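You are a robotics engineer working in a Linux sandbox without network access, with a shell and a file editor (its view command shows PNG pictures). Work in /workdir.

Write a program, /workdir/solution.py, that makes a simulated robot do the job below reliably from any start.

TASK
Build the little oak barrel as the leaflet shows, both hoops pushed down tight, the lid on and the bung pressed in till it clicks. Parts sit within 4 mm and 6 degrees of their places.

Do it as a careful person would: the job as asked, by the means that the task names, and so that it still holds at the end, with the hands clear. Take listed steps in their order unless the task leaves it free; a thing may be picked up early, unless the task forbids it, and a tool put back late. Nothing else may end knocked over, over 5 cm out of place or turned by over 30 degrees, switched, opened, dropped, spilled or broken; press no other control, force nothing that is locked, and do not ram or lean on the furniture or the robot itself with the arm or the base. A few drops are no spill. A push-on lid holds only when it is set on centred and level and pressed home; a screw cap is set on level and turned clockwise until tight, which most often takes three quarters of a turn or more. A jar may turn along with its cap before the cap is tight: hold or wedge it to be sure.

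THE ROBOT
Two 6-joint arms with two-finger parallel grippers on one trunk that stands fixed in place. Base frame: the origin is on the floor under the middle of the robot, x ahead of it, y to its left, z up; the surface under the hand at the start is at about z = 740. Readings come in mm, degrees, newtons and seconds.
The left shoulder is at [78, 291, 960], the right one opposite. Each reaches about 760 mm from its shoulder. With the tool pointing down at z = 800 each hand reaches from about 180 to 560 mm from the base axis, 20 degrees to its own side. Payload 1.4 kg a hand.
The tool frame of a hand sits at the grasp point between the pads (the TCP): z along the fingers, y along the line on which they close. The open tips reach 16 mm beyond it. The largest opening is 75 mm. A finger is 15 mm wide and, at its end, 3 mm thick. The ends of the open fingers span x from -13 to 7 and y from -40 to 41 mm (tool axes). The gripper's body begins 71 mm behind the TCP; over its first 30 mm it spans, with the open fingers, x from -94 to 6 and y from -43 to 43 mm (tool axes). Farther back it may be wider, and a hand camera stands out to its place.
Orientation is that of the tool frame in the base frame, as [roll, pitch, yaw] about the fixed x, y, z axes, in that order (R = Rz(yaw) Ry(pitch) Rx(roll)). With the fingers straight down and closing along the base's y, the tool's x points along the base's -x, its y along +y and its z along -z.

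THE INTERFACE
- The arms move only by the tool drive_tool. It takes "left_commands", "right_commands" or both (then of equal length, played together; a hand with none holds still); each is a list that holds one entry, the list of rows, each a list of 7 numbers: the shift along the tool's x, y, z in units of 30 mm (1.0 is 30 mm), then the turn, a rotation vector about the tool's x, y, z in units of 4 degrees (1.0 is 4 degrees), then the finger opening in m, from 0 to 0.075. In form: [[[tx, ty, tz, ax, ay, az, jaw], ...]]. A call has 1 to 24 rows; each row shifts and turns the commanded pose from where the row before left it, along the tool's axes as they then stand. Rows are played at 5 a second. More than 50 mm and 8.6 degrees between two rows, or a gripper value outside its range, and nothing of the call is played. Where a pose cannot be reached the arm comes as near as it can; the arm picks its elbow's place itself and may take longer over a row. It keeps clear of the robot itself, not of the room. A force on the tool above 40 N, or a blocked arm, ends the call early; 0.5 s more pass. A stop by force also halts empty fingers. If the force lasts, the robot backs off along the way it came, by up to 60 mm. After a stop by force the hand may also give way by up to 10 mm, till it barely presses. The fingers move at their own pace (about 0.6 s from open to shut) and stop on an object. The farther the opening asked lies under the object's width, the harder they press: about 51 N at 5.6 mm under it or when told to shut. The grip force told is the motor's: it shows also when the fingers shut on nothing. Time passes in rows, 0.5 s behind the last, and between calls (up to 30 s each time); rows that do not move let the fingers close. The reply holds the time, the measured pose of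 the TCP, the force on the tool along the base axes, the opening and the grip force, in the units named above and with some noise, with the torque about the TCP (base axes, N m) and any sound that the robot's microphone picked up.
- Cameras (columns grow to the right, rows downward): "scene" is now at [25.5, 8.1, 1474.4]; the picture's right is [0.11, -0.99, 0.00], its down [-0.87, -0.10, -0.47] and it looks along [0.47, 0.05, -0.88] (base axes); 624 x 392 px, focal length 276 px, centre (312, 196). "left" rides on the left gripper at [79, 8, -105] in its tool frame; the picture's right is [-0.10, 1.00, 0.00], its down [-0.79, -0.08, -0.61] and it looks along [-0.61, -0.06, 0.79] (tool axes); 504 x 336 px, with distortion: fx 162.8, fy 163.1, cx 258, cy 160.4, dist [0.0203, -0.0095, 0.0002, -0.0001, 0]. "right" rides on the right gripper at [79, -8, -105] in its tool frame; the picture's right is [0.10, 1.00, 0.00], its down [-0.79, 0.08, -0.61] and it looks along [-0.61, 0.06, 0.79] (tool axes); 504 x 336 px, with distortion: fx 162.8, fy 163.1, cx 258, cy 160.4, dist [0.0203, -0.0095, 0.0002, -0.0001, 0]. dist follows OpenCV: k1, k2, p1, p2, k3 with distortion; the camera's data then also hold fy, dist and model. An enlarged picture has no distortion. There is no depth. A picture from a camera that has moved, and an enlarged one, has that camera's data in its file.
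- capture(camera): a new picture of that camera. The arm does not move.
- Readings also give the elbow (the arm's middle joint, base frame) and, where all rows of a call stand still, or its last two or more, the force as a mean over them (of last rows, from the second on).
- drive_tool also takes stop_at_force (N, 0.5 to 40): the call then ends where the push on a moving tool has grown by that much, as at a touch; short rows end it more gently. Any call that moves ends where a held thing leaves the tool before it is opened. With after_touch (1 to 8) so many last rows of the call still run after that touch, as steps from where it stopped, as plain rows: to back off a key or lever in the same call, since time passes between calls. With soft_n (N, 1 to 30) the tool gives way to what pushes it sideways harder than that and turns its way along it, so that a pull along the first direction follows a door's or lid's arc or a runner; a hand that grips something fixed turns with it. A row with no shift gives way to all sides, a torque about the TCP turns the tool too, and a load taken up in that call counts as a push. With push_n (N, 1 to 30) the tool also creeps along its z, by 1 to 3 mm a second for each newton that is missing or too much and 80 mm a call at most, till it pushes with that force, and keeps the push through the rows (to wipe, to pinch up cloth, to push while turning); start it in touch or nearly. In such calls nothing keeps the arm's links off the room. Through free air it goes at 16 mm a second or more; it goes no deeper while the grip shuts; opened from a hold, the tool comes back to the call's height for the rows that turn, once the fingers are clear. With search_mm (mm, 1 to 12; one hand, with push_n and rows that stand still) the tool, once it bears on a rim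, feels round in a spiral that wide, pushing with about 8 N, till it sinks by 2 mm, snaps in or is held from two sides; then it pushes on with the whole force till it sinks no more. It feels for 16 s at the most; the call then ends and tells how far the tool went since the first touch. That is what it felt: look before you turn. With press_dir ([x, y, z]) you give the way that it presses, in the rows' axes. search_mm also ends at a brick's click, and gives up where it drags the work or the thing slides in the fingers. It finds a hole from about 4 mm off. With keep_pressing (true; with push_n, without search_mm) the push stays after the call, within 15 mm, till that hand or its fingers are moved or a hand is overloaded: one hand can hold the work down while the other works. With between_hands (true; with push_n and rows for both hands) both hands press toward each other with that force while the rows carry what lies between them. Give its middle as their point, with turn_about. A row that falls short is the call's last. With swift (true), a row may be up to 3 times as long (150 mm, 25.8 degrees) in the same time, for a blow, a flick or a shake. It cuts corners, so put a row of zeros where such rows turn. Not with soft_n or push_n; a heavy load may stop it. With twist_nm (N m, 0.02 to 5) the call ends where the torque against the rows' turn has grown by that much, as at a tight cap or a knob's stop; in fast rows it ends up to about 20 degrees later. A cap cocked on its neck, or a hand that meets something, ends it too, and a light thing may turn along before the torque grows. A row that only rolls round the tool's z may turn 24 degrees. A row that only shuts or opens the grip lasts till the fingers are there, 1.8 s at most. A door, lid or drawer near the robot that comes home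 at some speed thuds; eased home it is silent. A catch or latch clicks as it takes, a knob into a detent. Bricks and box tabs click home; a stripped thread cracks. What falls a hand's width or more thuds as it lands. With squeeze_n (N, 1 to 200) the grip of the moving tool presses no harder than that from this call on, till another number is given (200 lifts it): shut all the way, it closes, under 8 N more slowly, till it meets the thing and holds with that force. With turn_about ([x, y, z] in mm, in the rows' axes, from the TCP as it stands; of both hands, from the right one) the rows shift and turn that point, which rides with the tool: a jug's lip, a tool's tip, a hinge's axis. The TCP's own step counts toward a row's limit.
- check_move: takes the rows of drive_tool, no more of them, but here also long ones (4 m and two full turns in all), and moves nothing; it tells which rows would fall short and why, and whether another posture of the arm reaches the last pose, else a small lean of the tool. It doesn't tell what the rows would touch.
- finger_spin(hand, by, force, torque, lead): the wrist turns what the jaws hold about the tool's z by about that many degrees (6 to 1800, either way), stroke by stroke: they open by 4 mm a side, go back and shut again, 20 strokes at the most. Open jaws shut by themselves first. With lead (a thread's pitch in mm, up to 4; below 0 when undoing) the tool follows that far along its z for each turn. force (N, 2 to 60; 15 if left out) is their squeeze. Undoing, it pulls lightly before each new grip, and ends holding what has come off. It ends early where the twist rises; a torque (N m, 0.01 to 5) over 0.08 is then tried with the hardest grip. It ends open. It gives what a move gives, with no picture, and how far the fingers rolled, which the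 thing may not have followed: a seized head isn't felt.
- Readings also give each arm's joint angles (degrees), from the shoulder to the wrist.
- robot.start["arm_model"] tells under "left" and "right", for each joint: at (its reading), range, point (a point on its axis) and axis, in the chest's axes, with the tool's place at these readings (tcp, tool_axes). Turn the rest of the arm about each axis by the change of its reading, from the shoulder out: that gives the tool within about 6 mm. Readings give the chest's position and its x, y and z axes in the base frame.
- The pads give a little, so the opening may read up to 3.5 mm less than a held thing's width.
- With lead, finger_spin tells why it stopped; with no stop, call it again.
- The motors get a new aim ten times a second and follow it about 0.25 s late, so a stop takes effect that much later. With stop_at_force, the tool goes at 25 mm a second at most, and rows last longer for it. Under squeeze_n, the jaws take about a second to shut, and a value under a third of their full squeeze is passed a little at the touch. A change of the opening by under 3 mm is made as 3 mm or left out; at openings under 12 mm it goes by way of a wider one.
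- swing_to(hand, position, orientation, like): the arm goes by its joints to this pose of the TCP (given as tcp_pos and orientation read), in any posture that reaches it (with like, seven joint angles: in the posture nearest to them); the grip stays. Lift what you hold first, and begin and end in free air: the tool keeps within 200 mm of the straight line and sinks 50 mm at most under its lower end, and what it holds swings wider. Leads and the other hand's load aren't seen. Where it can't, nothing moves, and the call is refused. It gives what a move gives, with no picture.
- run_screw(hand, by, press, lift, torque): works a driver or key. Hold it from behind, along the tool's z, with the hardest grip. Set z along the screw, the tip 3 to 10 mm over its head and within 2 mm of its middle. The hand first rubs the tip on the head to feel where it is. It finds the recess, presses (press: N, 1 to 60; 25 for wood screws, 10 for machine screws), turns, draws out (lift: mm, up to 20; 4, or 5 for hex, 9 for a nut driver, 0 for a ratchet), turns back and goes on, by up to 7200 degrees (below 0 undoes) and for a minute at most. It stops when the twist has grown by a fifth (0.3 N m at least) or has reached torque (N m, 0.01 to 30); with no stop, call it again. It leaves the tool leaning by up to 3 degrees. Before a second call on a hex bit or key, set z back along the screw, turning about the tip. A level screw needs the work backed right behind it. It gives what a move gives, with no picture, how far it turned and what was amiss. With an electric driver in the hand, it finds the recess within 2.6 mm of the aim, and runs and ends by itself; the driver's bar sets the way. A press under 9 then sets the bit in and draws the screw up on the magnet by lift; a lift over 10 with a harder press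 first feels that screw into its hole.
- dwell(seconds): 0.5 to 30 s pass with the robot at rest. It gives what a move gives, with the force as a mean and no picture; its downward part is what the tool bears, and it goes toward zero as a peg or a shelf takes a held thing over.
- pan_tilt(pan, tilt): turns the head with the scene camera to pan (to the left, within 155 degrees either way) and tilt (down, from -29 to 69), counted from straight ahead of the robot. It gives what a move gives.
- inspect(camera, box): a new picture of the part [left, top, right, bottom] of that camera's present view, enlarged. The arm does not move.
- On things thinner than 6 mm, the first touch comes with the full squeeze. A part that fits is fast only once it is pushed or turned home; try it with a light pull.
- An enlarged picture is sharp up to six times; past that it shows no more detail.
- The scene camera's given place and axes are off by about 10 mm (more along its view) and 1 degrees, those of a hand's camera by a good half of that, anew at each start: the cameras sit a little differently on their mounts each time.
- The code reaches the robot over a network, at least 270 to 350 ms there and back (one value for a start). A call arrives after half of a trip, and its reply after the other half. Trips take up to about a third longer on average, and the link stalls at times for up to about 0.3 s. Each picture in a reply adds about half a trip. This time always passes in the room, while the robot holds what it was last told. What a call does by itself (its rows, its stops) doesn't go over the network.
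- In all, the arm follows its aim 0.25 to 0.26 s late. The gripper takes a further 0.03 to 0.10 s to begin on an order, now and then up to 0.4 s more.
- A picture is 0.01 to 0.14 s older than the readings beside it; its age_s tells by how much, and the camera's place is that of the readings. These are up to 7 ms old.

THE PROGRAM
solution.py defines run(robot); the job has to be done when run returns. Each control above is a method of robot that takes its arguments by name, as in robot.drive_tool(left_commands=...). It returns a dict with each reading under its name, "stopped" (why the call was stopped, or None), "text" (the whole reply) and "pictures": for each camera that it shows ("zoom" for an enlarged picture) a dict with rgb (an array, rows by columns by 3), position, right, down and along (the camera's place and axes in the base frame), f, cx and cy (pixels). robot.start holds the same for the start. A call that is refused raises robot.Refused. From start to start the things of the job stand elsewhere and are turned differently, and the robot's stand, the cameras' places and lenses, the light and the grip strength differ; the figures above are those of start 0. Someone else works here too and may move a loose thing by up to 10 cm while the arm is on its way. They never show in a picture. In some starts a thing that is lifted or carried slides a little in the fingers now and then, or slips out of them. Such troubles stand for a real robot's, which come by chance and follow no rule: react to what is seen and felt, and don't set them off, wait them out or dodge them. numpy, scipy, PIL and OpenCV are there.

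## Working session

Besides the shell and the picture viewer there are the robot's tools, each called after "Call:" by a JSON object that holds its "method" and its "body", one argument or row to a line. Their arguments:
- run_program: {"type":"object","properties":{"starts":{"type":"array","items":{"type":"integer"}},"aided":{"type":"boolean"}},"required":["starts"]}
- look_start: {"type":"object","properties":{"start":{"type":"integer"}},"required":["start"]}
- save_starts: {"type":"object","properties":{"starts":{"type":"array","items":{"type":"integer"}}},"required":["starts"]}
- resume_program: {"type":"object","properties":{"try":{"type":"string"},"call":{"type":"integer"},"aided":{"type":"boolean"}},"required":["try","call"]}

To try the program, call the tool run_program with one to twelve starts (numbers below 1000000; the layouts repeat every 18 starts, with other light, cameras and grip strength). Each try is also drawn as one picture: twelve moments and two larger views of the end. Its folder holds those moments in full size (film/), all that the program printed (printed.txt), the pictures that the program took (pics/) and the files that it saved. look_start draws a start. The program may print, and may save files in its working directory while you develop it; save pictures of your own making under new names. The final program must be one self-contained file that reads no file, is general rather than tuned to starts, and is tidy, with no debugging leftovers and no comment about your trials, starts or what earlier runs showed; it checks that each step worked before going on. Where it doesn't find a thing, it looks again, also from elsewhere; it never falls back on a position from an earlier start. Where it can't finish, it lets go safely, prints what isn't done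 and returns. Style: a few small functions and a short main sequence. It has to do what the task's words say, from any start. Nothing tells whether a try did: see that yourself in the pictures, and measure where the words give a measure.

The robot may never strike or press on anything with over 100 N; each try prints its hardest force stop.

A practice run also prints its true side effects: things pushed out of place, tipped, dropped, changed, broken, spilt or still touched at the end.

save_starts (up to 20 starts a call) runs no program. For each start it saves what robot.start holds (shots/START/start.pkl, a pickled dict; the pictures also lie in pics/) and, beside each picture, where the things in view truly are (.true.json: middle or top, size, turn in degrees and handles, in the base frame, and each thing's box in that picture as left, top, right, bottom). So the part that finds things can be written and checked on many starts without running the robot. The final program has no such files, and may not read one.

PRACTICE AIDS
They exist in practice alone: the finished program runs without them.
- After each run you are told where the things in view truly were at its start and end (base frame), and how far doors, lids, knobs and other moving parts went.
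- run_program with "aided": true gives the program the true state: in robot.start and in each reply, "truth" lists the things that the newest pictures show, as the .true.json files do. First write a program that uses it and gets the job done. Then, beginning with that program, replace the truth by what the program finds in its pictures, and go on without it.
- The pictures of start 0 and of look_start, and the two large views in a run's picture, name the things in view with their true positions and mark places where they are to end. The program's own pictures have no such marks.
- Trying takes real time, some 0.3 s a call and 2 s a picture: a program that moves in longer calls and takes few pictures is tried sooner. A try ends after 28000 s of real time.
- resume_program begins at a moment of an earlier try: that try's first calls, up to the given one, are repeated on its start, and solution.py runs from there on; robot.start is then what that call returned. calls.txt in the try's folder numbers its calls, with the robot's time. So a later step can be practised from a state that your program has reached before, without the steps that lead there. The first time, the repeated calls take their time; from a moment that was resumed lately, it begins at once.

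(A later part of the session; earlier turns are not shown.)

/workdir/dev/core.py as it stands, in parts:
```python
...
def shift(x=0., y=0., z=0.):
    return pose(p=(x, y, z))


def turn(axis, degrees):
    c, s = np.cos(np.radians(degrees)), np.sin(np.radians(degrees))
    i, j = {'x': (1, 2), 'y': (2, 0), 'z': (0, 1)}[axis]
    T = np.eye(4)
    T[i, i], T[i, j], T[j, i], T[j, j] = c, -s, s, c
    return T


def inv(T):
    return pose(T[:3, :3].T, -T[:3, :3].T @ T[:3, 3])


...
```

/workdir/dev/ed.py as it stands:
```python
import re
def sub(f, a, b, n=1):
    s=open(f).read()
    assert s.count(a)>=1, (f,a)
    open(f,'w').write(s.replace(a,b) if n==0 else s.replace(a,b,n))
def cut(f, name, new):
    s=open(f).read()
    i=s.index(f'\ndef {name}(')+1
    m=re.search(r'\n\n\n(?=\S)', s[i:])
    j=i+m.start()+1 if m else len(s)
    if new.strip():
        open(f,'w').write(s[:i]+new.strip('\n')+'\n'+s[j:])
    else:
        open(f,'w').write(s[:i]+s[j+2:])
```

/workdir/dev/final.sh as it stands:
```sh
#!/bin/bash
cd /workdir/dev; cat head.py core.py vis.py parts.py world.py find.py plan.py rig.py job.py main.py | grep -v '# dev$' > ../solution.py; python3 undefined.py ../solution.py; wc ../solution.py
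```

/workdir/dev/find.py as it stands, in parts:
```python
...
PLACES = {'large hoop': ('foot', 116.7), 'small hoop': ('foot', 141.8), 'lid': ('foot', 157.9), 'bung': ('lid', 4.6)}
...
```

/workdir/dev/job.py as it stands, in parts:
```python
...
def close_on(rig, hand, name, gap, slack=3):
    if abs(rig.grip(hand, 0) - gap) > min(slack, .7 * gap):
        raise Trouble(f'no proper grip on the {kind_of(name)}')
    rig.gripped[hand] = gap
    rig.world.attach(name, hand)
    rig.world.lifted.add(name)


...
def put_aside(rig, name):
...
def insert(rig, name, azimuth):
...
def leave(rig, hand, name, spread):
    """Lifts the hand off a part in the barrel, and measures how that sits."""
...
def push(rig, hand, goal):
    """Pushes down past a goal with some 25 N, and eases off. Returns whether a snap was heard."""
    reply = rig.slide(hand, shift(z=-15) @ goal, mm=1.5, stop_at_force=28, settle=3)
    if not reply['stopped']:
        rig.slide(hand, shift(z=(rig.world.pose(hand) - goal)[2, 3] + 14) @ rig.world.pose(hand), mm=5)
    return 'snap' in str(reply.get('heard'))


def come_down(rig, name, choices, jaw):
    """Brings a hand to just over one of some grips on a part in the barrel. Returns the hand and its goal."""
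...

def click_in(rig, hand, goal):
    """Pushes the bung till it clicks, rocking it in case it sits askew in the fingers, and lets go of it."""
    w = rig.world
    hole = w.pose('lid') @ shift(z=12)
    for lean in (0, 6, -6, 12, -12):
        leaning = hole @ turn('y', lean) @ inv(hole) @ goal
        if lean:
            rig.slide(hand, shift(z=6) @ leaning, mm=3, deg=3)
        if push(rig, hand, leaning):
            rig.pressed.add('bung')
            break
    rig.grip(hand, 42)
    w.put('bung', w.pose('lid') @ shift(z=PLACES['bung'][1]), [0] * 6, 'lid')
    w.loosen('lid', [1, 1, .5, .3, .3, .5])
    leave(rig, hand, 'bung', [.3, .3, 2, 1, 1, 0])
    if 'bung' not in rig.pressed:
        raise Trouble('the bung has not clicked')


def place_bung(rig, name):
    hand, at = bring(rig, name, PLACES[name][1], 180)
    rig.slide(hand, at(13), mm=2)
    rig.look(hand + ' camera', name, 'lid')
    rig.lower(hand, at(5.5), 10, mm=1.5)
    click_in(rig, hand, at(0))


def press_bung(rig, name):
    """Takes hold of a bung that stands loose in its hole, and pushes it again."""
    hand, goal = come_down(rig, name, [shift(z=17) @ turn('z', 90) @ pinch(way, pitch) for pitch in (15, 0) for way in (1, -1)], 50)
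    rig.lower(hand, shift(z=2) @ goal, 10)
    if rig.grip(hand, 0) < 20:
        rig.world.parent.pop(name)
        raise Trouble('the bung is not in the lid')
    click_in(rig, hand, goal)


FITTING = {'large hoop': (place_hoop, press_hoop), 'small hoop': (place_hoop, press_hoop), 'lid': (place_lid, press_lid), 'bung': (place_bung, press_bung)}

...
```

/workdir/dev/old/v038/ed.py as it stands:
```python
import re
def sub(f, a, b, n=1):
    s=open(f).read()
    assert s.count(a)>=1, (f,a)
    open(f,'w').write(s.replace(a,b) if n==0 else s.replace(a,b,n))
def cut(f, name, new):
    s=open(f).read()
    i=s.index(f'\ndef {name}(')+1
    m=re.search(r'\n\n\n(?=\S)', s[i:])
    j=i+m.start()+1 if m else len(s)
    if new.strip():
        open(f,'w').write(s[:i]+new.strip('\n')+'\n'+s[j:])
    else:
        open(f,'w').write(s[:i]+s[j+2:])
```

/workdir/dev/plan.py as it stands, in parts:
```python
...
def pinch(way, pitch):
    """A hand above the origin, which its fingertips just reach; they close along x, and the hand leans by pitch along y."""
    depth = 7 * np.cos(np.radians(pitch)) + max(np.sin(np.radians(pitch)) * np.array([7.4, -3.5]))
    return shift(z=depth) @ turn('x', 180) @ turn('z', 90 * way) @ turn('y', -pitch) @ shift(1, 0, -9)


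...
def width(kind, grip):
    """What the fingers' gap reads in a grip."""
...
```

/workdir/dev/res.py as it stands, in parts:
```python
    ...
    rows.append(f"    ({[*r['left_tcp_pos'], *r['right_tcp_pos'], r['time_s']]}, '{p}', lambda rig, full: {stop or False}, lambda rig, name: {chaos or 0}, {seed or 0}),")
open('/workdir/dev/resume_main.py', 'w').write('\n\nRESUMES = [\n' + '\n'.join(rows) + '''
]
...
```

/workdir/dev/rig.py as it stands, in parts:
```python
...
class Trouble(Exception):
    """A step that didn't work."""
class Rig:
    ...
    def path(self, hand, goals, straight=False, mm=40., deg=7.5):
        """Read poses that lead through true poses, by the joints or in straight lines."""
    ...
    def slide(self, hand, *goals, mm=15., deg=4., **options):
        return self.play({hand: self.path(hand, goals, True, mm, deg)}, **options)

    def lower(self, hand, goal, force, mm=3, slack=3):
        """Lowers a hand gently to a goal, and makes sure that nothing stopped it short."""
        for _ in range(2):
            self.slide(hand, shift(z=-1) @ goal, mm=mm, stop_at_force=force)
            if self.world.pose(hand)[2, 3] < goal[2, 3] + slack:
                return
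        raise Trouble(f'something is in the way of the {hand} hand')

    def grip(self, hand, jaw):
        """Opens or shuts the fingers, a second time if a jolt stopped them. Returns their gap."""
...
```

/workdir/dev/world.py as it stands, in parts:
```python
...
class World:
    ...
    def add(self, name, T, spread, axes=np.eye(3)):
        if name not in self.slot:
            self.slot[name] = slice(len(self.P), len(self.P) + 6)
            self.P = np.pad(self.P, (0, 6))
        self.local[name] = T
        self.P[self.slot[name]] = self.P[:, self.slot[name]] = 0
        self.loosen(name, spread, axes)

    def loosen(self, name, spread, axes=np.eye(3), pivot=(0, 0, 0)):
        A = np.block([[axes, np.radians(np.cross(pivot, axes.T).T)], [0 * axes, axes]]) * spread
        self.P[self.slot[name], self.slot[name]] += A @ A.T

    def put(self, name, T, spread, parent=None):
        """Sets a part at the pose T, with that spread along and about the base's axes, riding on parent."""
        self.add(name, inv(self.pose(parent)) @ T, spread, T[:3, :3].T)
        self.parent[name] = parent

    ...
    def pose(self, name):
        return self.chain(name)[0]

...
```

```bash
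cd /workdir/runs; grep -v "scene:" 067_start1006/log.txt | cut -c1-200 | head -30;  echo; grep -v "scene:" 068_start1006/log.txt | cut -c1-200 | head -110; ls 068_start1006/film
```

```text
== bung [803] t=1363.1
> press_bung bung
  [805] left camera: large 47, small 39, lid 99, left 97
    [807] left [324.4   0.5 937.6] short [-0.4 -0.6  0.6] F [0.1, -0.2, 0.4] gap 50.1
    [808] left [323.3   0.7 936.8] short  F [1.7, -2.1, 2.7] gap 29.1
    [809] left [324.2   1.  931.9] short [-0.4 -0.1 10.9] F [-1.9, 1.5, 21.4] gap 29.0
    [812] left [324.4   3.3 933.5] short [ 0.9 -0.3 13. ] F [-1.6, 4.0, 19.1] gap 29.0
   !! [815] heard: snap
    [815] left [325.9  -0.8 929.7] short [0.1 0.7 8.6] F [0.8, -1.0, 18.3] gap 29.0
    [817] left [326.9  -1.5 931.3] short  F [1.6, -0.1, 4.6] gap 41.8
  [819] left camera: lid 100, left 31
< leave left bung [-0.   0.   4.6  0.   0.   0. ]
> survey
< follow_barrel 0.67 [325.5  -2.1 739.2   0.2  -0.   26.4]

> survey
< follow_barrel 0.67 [325.8  -0.8 739.3   0.1   0.   27.7]
== bung [822] t=1397.3
> press_bung bung
  [824] left camera: large 11, small 47, lid 92, left 95
    [826] left [326.    1.6 935.4] short [ 0.3  0.7 -1.1] F [1.0, -0.4, 0.3] gap 50.1
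    [827] left [324.8   1.4 934.7] short  F [1.4, -1.8, 0.3] gap 29.0
    [828] left [324.6   1.3 929.8] short [-0.9  0.5  9.3] F [-1.3, -0.3, 17.7] gap 28.6
    [831] left [324.7   3.6 930.1] short [ 0.2  0.3 10.2] F [-2.0, 2.7, 17.3] gap 28.6
    [834] left [326.   -0.9 929.9] short [-0.6  1.   9.3] F [-0.3, -1.0, 15.2] gap 28.6
    [837] left [324.8   3.8 930.3] short [ 1.4 -1.8 11.2] F [-3.7, 5.0, 20.2] gap 28.6
    [840] left [326.8  -4.  929.8] short [-0.8  0.6  9.4] F [1.4, -1.6, 17.4] gap 28.5
    [842] left [327.   -4.8 931.5] short  F [-1.3, 1.6, 1.1] gap 41.4
  [844] left camera: lid 100, left 25
< leave left bung [ 0.  -0.   4.6  0.   0.   0. ]
TROUBLE [846] the bung has not clicked 
> survey
< follow_barrel 0.65 [325.2  -2.1 739.5   0.1   0.2  29.3]
== bung [856] t=1466.8
> press_bung bung
  [858] left camera: s7 17, large 43, small 49, lid 92, left 98
    [860] left [326.5  -1.5 936.8] short [-0.2 -0.6  0. ] F [0.7, -1.2, 0.1] gap 50.6
    [861] left [326.6  -0.8 936.5] short  F [-2.5, 2.5, 0.1] gap 29.1
    [862] left [326.9  -1.7 932.3] short [ 0.3 -0.7 11.6] F [-3.2, 2.0, 22.2] gap 29.1
    [865] left [325.6  -0.5 931.4] short [-0.  -2.1 11.1] F [-1.2, 2.7, 19.5] gap 29.1
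    [868] left [326.7  -1.8 932.3] short [-0.8  1.9 11.3] F [-2.3, 1.7, 20.1] gap 29.0
    [871] left [325.6   2.9 930.4] short [ 0.9 -1.1 10.8] F [-2.6, 2.8, 17.6] gap 29.0
    [874] left [326.7  -1.5 932.4] short [-1.9  4.8 11.5] F [0.5, -1.1, 21.7] gap 29.0
    [876] left [329.3  -5.1 932.4] short  F [0.0, -0.2, -0.2] gap 41.9
  [878] left camera: lid 100, left 40
< leave left bung [0.  0.  4.6 0.  0.  0. ]
TROUBLE [880] the bung has not clicked 
> survey
< follow_barrel 0.67 [325.3  -2.7 739.4   0.2   0.2  33.5]
== bung [890] t=1536.5
> press_bung bung
  [892] left camera: large 29, small 45, lid 94, left 95
    [894] left [326.7  -1.2 937.7] short [-0.4 -1.1  0.8] F [-1.2, 1.3, -1.1] gap 49.9
    [895] left [326.6  -1.1 937.2] short  F [0.0, 0.1, -0.4] gap 29.1
    [896] left [327.2  -1.9 931.8] short [ 0.3 -1.8 11.1] F [-1.9, 1.3, 20.6] gap 29.1
    [899] left [327.4  -0.8 931.2] short [ 1.5 -3.2 10.9] F [-1.3, 1.8, 17.8] gap 29.0
    [902] left [327.   -2.2 931.4] short [-0.9  0.6 10.4] F [-0.3, 0.4, 21.5] gap 29.0
    [905] left [326.    3.7 929.8] short [ 0.9 -1.2 10.2] F [-2.3, 3.5, 19.4] gap 29.0
    [908] left [326.    0.3 930.8] short [-2.9  5.8  9.8] F [1.2, -2.1, 17.3] gap 28.8
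    [910] left [328.4  -3.1 931.4] short  F [-0.7, 1.7, 0.4] gap 41.8
  [912] left camera: lid 100, left 48
< leave left bung [0.  0.  4.6 0.  0.  0. ]
TROUBLE [914] the bung has not clicked 
> survey
< follow_barrel 0.70 [325.4  -2.6 739.4   0.3   0.3  35.9]
== bung [924] t=1604.8
> press_bung bung
  [926] left camera: large 20, small 44, lid 90, left 100
    [928] left [326.4   1.2 939.1] short [-0.4  0.5  2.2] F [-0.3, 0.1, 1.6] gap 49.8
    [929] left [326.5   1.5 938.1] short  F [-0.7, 0.7, 1.8] gap 28.8
    [930] left [326.5   0.1 933.5] short [-0.1 -0.6 12.6] F [-1.9, 2.6, 23.6] gap 28.8
    [933] left [327.1   0.6 932.2] short [ 1.3 -2.6 11.8] F [-2.9, 4.8, 22.2] gap 29.0
    [936] left [327.   -0.5 932.6] short [-0.7  1.5 11.5] F [-1.2, 0.2, 23.6] gap 28.6
    [939] left [326.    2.2 930.5] short [ 1.2 -3.6 10.9] F [-2.3, 2.5, 17.1] gap 28.8
    [942] left [326.3  -0.9 932.9] short [-2.3  3.8 11.9] F [-0.9, 1.5, 21.6] gap 28.6
   !! [944] heard: thud
    [944] left [327.   -2.3 931.5] short  F [1.0, -1.6, 1.8] gap 41.8
  [946] left camera: lid 94, left 45
< leave left bung [ 0.  -0.   4.6  0.   0.   0. ]
TROUBLE [948] the bung has not clicked 
> survey
< follow_barrel 0.70 [325.8  -3.2 739.3   0.3   0.3  36.2]
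== bung [958] t=1673.9
> press_bung bung
  [960] left camera: large 14, small 50, lid 91, left 93
    [962] left [327.   -0.4 936.9] short [-0.  -0.2 -0.2] F [-2.5, 2.8, -1.2] gap 49.8
    [963] left [327.8  -0.8 937. ] short  F [-1.2, 0.9, -0.9] gap 0.0
TROUBLE [963] the bung is not in the lid 
    [964] left [327.7  -0.7 936.5] short  F [-0.1, 0.7, -0.4] gap 16.0
> survey
< follow_barrel 0.69 [325.7  -3.1 739.4   0.4   0.3  36.2]
< find scene bung 0.94 None [ 384.6 -152.   740. ] x [1. 0. 0.] z [-0.  0.  1.]
== bung [974] t=1703.6
> place_bung bung
> take bung
< next_grip bung right [ 1.  -3.1 34.1] z [-0.1  0.2 -1. ] tried 1
  [977] right camera: bung 86
  [979] right camera: bung 92, right 48
    [980] right [ 385.5 -155.6  775.3] short [-0.4 -0.5  0.9] F [0.3, 0.2, 0.6] gap 52.6
    [981] right [ 385.7 -155.1  775. ] short  F [-0.8, -1.4, 2.5] gap 29.1
  [983] right camera: bung 69
  [985] right camera: bung 78
  [988] right camera: large 28, small 38, lid 76, bung 72
  [991] right camera: large 13, small 29, lid 78, bung 61
  [993] right camera: large 13, small 27, lid 83, bung 57
    [994] right [328.2  -5.8 944.6] short [-0.5  0.3  3.2] F [1.6, -0.6, 6.4] gap 29.1
   !! [995] heard: snap
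    [995] right [327.2  -6.5 932.5] short [-1.3 -0.5 10.6] F [-1.8, -2.6, 25.1] gap 29.1
    [997] right [328.5  -6.1 936.3] short  F [0.3, 0.3, 0.7] gap 42.2
  [999] right camera: lid 96
< leave right bung [0.  0.  4.6 0.  0.  0. ]
> survey
< follow_barrel 0.72 [325.7  -2.7 739.4   0.5   0.3  36.2]
00_1381s.png
01_1381s.png
02_1455s.png
03_1455s.png
04_1532s.png
05_1532s.png
06_1614s.png
07_1614s.png
08_1704s.png
09_1704s.png
10_1770s.png
11_1770s.png
```

```bash
cd /workdir/dev; cat > /tmp/e.py <<'E'
import sys; sys.path.insert(0,'/workdir/dev')
from ed import *
cut('job.py','click_in','''
def click_in(rig, hand, name, goal):
    """Pushes the bung till it clicks, rocking it in case it sits askew in the fingers. One that won't click is taken out again."""
    w = rig.world
    hole = w.pose('lid') @ shift(z=12)
    tries = [hole @ turn('y', lean) @ inv(hole) @ goal for lean in (0, 6, -6, 0)]
    for now, then in zip(tries, tries[1:]):
        if push(rig, hand, now):
            rig.pressed.add(name)
            rig.grip(hand, 42)
            w.put(name, w.pose('lid') @ shift(z=PLACES[name][1]), [0] * 6, 'lid')
            w.loosen('lid', [1, 1, .5, .3, .3, .5])
            return leave(rig, hand, name, [.3, .3, 2, 1, 1, 0])
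        rig.slide(hand, shift(z=9) @ then, mm=3, deg=3)
    rig.slide(hand, shift(z=45) @ goal)
    w.loosen(name, [2, 2, 2, 6, 6, 0])
    put_aside(rig, name)
    raise Trouble('the bung has not clicked')
''')
sub('job.py','click_in(rig, hand, at(0))','click_in(rig, hand, name, at(0))')
cut('job.py','press_bung','''
def press_bung(rig, name):
    """Takes hold of a bung that is thought to stand loose in its hole, and pushes it home."""
    hand, goal = come_down(rig, name, [shift(z=17) @ turn('z', 90) @ pinch(way, pitch) for pitch in (15, 0) for way in (1, -1)], 50)
    rig.lower(hand, shift(z=2) @ goal, 10)
    if rig.grip(hand, 0) < 20:
        rig.world.parent.pop(name)
        raise Trouble('the bung is not in the lid')
    close_on(rig, hand, name, width(name, pinch(1, 0)))
    click_in(rig, hand, name, goal)
''')
E
python3 /tmp/e.py; ./res.py "062_start1006;803" "062_start1006;t812" "062_start1006;t831" "052_start1011;t686"
```

```text
undefined set()
unused {'run', 'calibrate'}
built
```

Call:
{"method": "resume_program", "body": {
  "try": "062_start1006",
  "call": 803
}}

```text
start 1006: the program ran to its end; ended at 1567 s after 104 calls; force stops 0; side effects: none; picture: runs/070_start1006/film.png
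truly, at the start (base frame, mm): barrel foot middle [456.0, -64.0, 752.0], turned -99.0 degrees; oak stave middle [275.0, 69.0, 751.0], turned -118.0 degrees; oak stave middle [281.0, -121.0, 751.0], turned -174.0 degrees; oak stave middle [252.0, -234.0, 751.0], turned -172.0 degrees; oak stave middle [263.0, -309.0, 751.0], turned 155.0 degrees; oak stave middle [257.0, 191.0, 751.0], turned -159.0 degrees; oak stave middle [266.0, 302.0, 751.0], turned -151.0 degrees; oak stave middle [275.0, 373.0, 751.0], turned 122.0 degrees; oak stave middle [335.0, 510.0, 751.0], turned 160.0 degrees; large hoop middle [460.0, 216.0, 748.0], turned 161.0 degrees; small hoop middle [541.0, 484.0, 748.0], turned 24.0 degrees; barrel lid middle [454.0, -238.0, 755.0], turned 68.0 degrees; cork bung middle [296.0, -391.0, 755.0], turned -96.0 degrees; barrel leaflet middle [664.0, 4.0, 873.0], turned -93.0 degrees
truly, at the end (base frame, mm): barrel foot middle [320.0, 0.0, 752.0], turned -112.0 degrees; oak stave middle [341.0, -49.0, 824.0], turned -67.0 degrees; oak stave middle [369.0, -21.0, 824.0], turned -22.0 degrees; oak stave middle [300.0, -49.0, 824.0], turned -112.0 degrees; oak stave middle [272.0, -21.0, 824.0], turned -157.0 degrees; oak stave middle [369.0, 20.0, 824.0], turned 23.0 degrees; oak stave middle [340.0, 48.0, 824.0], turned 68.0 degrees; oak stave middle [300.0, 48.0, 824.0], turned 113.0 degrees; oak stave middle [271.0, 19.0, 824.0], turned 158.0 degrees; large hoop middle [320.0, -1.0, 866.0], turned -174.0 degrees; small hoop middle [320.0, 0.0, 891.0], turned -72.0 degrees; barrel lid middle [291.0, 436.0, 755.0], turned -178.0 degrees; cork bung middle [291.0, 436.0, 762.0], turned -180.0 degrees; folded teal t-shirt middle [353.0, -681.0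, 771.0], turned -89.0 degrees; folded teal t-shirt middle [344.0, -678.0, 750.0], turned -91.0 degrees
/workdir/runs/062_start1006/ck_803.pkl
Trying again: the bung has slipped
Trying again: the bung is out of reach
Trying again: the bung is out of reach
Trying again: the bung is out of reach
Trying again: the bung is out of reach
Trying again: the bung is out of reach
Trying again: the bung is out of reach
['bung']
```

Call:
{"method": "resume_program", "body": {
  "try": "062_start1006",
  "call": 812
}}

```text
start 1006: the program ran to its end; ended at 1453 s after 39 calls; force stops 0; side effects: none; picture: runs/071_start1006/film.png
truly, at the start (base frame, mm): barrel foot middle [456.0, -64.0, 752.0], turned -99.0 degrees; oak stave middle [275.0, 69.0, 751.0], turned -118.0 degrees; oak stave middle [281.0, -121.0, 751.0], turned -174.0 degrees; oak stave middle [252.0, -234.0, 751.0], turned -172.0 degrees; oak stave middle [263.0, -309.0, 751.0], turned 155.0 degrees; oak stave middle [257.0, 191.0, 751.0], turned -159.0 degrees; oak stave middle [266.0, 302.0, 751.0], turned -151.0 degrees; oak stave middle [275.0, 373.0, 751.0], turned 122.0 degrees; oak stave middle [335.0, 510.0, 751.0], turned 160.0 degrees; large hoop middle [460.0, 216.0, 748.0], turned 161.0 degrees; small hoop middle [541.0, 484.0, 748.0], turned 24.0 degrees; barrel lid middle [454.0, -238.0, 755.0], turned 68.0 degrees; cork bung middle [296.0, -391.0, 755.0], turned -96.0 degrees; barrel leaflet middle [664.0, 4.0, 873.0], turned -93.0 degrees
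truly, at the end (base frame, mm): barrel foot middle [321.0, 0.0, 752.0], turned -112.0 degrees; oak stave middle [342.0, -49.0, 824.0], turned -67.0 degrees; oak stave middle [370.0, -20.0, 824.0], turned -22.0 degrees; oak stave middle [301.0, -49.0, 824.0], turned -112.0 degrees; oak stave middle [272.0, -21.0, 824.0], turned -157.0 degrees; oak stave middle [369.0, 20.0, 824.0], turned 23.0 degrees; oak stave middle [341.0, 49.0, 824.0], turned 68.0 degrees; oak stave middle [301.0, 48.0, 824.0], turned 113.0 degrees; oak stave middle [272.0, 20.0, 824.0], turned 158.0 degrees; large hoop middle [321.0, 0.0, 866.0], turned -174.0 degrees; small hoop middle [321.0, 0.0, 890.0], turned -72.0 degrees; barrel lid middle [323.0, -1.0, 912.0], turned 116.0 degrees; cork bung middle [322.0, -2.0, 918.0], turned 112.0 degrees; folded teal t-shirt middle [353.0, -681.0, 771.0], turned -89.0 degrees; folded teal t-shirt middle [344.0, -678.0, 750.0], turned -91.0 degrees
/workdir/runs/062_start1006/ck_t812.pkl
[]
```

Call:
{"method": "resume_program", "body": {
  "try": "062_start1006",
  "call": 831
}}

```text
start 1006: the program ran to its end; ended at 1639 s after 114 calls; force stops 0; side effects: none; picture: runs/072_start1006/film.png
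truly, at the start (base frame, mm): barrel foot middle [456.0, -64.0, 752.0], turned -99.0 degrees; oak stave middle [275.0, 69.0, 751.0], turned -118.0 degrees; oak stave middle [281.0, -121.0, 751.0], turned -174.0 degrees; oak stave middle [252.0, -234.0, 751.0], turned -172.0 degrees; oak stave middle [263.0, -309.0, 751.0], turned 155.0 degrees; oak stave middle [257.0, 191.0, 751.0], turned -159.0 degrees; oak stave middle [266.0, 302.0, 751.0], turned -151.0 degrees; oak stave middle [275.0, 373.0, 751.0], turned 122.0 degrees; oak stave middle [335.0, 510.0, 751.0], turned 160.0 degrees; large hoop middle [460.0, 216.0, 748.0], turned 161.0 degrees; small hoop middle [541.0, 484.0, 748.0], turned 24.0 degrees; barrel lid middle [454.0, -238.0, 755.0], turned 68.0 degrees; cork bung middle [296.0, -391.0, 755.0], turned -96.0 degrees; barrel leaflet middle [664.0, 4.0, 873.0], turned -93.0 degrees
truly, at the end (base frame, mm): barrel foot middle [321.0, 0.0, 752.0], turned -112.0 degrees; oak stave middle [341.0, -48.0, 824.0], turned -67.0 degrees; oak stave middle [370.0, -20.0, 824.0], turned -22.0 degrees; oak stave middle [301.0, -49.0, 824.0], turned -112.0 degrees; oak stave middle [272.0, -20.0, 824.0], turned -157.0 degrees; oak stave middle [369.0, 20.0, 824.0], turned 23.0 degrees; oak stave middle [341.0, 49.0, 824.0], turned 68.0 degrees; oak stave middle [301.0, 49.0, 824.0], turned 113.0 degrees; oak stave middle [272.0, 20.0, 824.0], turned 158.0 degrees; large hoop middle [321.0, 0.0, 866.0], turned -174.0 degrees; small hoop middle [321.0, 0.0, 890.0], turned -72.0 degrees; barrel lid middle [394.0, 142.0, 755.0], turned 83.0 degrees; cork bung middle [393.0, 145.0, 766.0], turned 80.0 degrees; folded teal t-shirt middle [353.0, -681.0, 771.0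], turned -89.0 degrees; folded teal t-shirt middle [344.0, -678.0, 750.0], turned -91.0 degrees
/workdir/runs/062_start1006/ck_t831.pkl
Trying again: the bung is not where it was
Trying again: the bung is out of reach
Trying again: the bung is out of reach
Trying again: the bung is out of reach
Trying again: the bung is out of reach
Trying again: the bung is out of reach
Trying again: the bung is out of reach
['bung']
```

```bash
cd /workdir/dev; cat > /tmp/e.py <<'E'
import sys; sys.path.insert(0,'/workdir/dev')
from ed import *
cut('job.py','click_in','''
def click_in(rig, hand, name, goal):
    """Pushes the bung till it clicks, rocking it in case it sits askew in the fingers, and lets go of it."""
    w = rig.world
    hole = w.pose('lid') @ shift(z=12)
    tries = [hole @ turn('y', lean) @ inv(hole) @ goal for lean in (0, 6, -6, 0)]
    for now, then in zip(tries, tries[1:]):
        if push(rig, hand, now):
            rig.pressed.add(name)
            break
        rig.slide(hand, shift(z=6) @ then, mm=3, deg=3)
    rig.grip(hand, 42)
    w.put(name, w.pose('lid') @ shift(z=PLACES[name][1]), [0] * 6, 'lid')
    w.loosen('lid', [1, 1, .5, .3, .3, .5])
    leave(rig, hand, name, [.3, .3, 2, 1, 1, 0])
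    if name not in rig.pressed:
        raise Trouble('the bung has not clicked')
''')
sub('job.py','''    close_on(rig, hand, name, width(name, pinch(1, 0)))
''','')
E
python3 /tmp/e.py; ./final.sh; ls -la --time-style=full-iso ../runs | tail -18
```

```text
undefined set()
unused {'run'}
 1618 10254 74076 ../solution.py
drwxr-xr-x   4 agent agent  4096 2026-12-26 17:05:51.785857792 +0000 055_start1009
drwxr-xr-x   4 agent agent  4096 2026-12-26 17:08:22.557864151 +0000 056_start1008
drwxr-xr-x   4 agent agent  4096 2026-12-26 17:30:38.749920509 +0000 057_start1000
drwxr-xr-x   4 agent agent  4096 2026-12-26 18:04:33.462006330 +0000 058_start1011
drwxr-xr-x   4 agent agent  4096 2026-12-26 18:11:26.542023753 +0000 059_start1011
drwxr-xr-x   4 agent agent  4096 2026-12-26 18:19:50.558045012 +0000 060_start1011
drwxr-xr-x   4 agent agent  4096 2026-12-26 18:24:45.366057446 +0000 061_start1011
drwxr-xr-x   4 agent agent  4096 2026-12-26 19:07:06.782164639 +0000 062_start1006
drwxr-xr-x   4 agent agent  4096 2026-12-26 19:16:32.006188479 +0000 063_start1006
drwxr-xr-x   4 agent agent  4096 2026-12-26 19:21:29.566201030 +0000 064_start1006
drwxr-xr-x   4 agent agent  4096 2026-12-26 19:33:41.650231908 +0000 065_start1006
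drwxr-xr-x   4 agent agent  4096 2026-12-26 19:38:59.330245307 +0000 066_start1006
drwxr-xr-x   4 agent agent  4096 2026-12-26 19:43:42.926257268 +0000 067_start1006
drwxr-xr-x   4 agent agent  4096 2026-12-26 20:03:29.330307309 +0000 068_start1006
drwxr-xr-x   4 agent agent  4096 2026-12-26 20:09:39.522322923 +0000 069_start1011
drwxr-xr-x   4 agent agent  4096 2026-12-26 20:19:29.594347811 +0000 070_start1006
drwxr-xr-x   4 agent agent  4096 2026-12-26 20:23:39.146358337 +0000 071_start1006
drwxr-xr-x   4 agent agent  4096 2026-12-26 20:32:58.514381930 +0000 072_start1006
```

```bash
cd /workdir; grep -n "dev\b\|open(\|pickle\|import\|print" solution.py; python3 -c "import ast;ast.parse(open('solution.py').read())"; python3 -m pyflakes solution.py 2>&1 | head; cp solution.py dev/old/final_073.py
```

```text
7:import numpy as np
8:import cv2
9:from scipy.spatial.distance import cdist
10:from scipy.spatial.transform import Rotation as Rot
1593:            print(f'Trying again: {trouble}')
1606:        print(f'The hands stay where they are: {trouble}')
1616:        print(f'Stopped: {trouble}')
1618:    print('Not done: ' + ', '.join(undone(rig)) if undone(rig) else 'The barrel is built.')
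python3.13: No module named pyflakes
```

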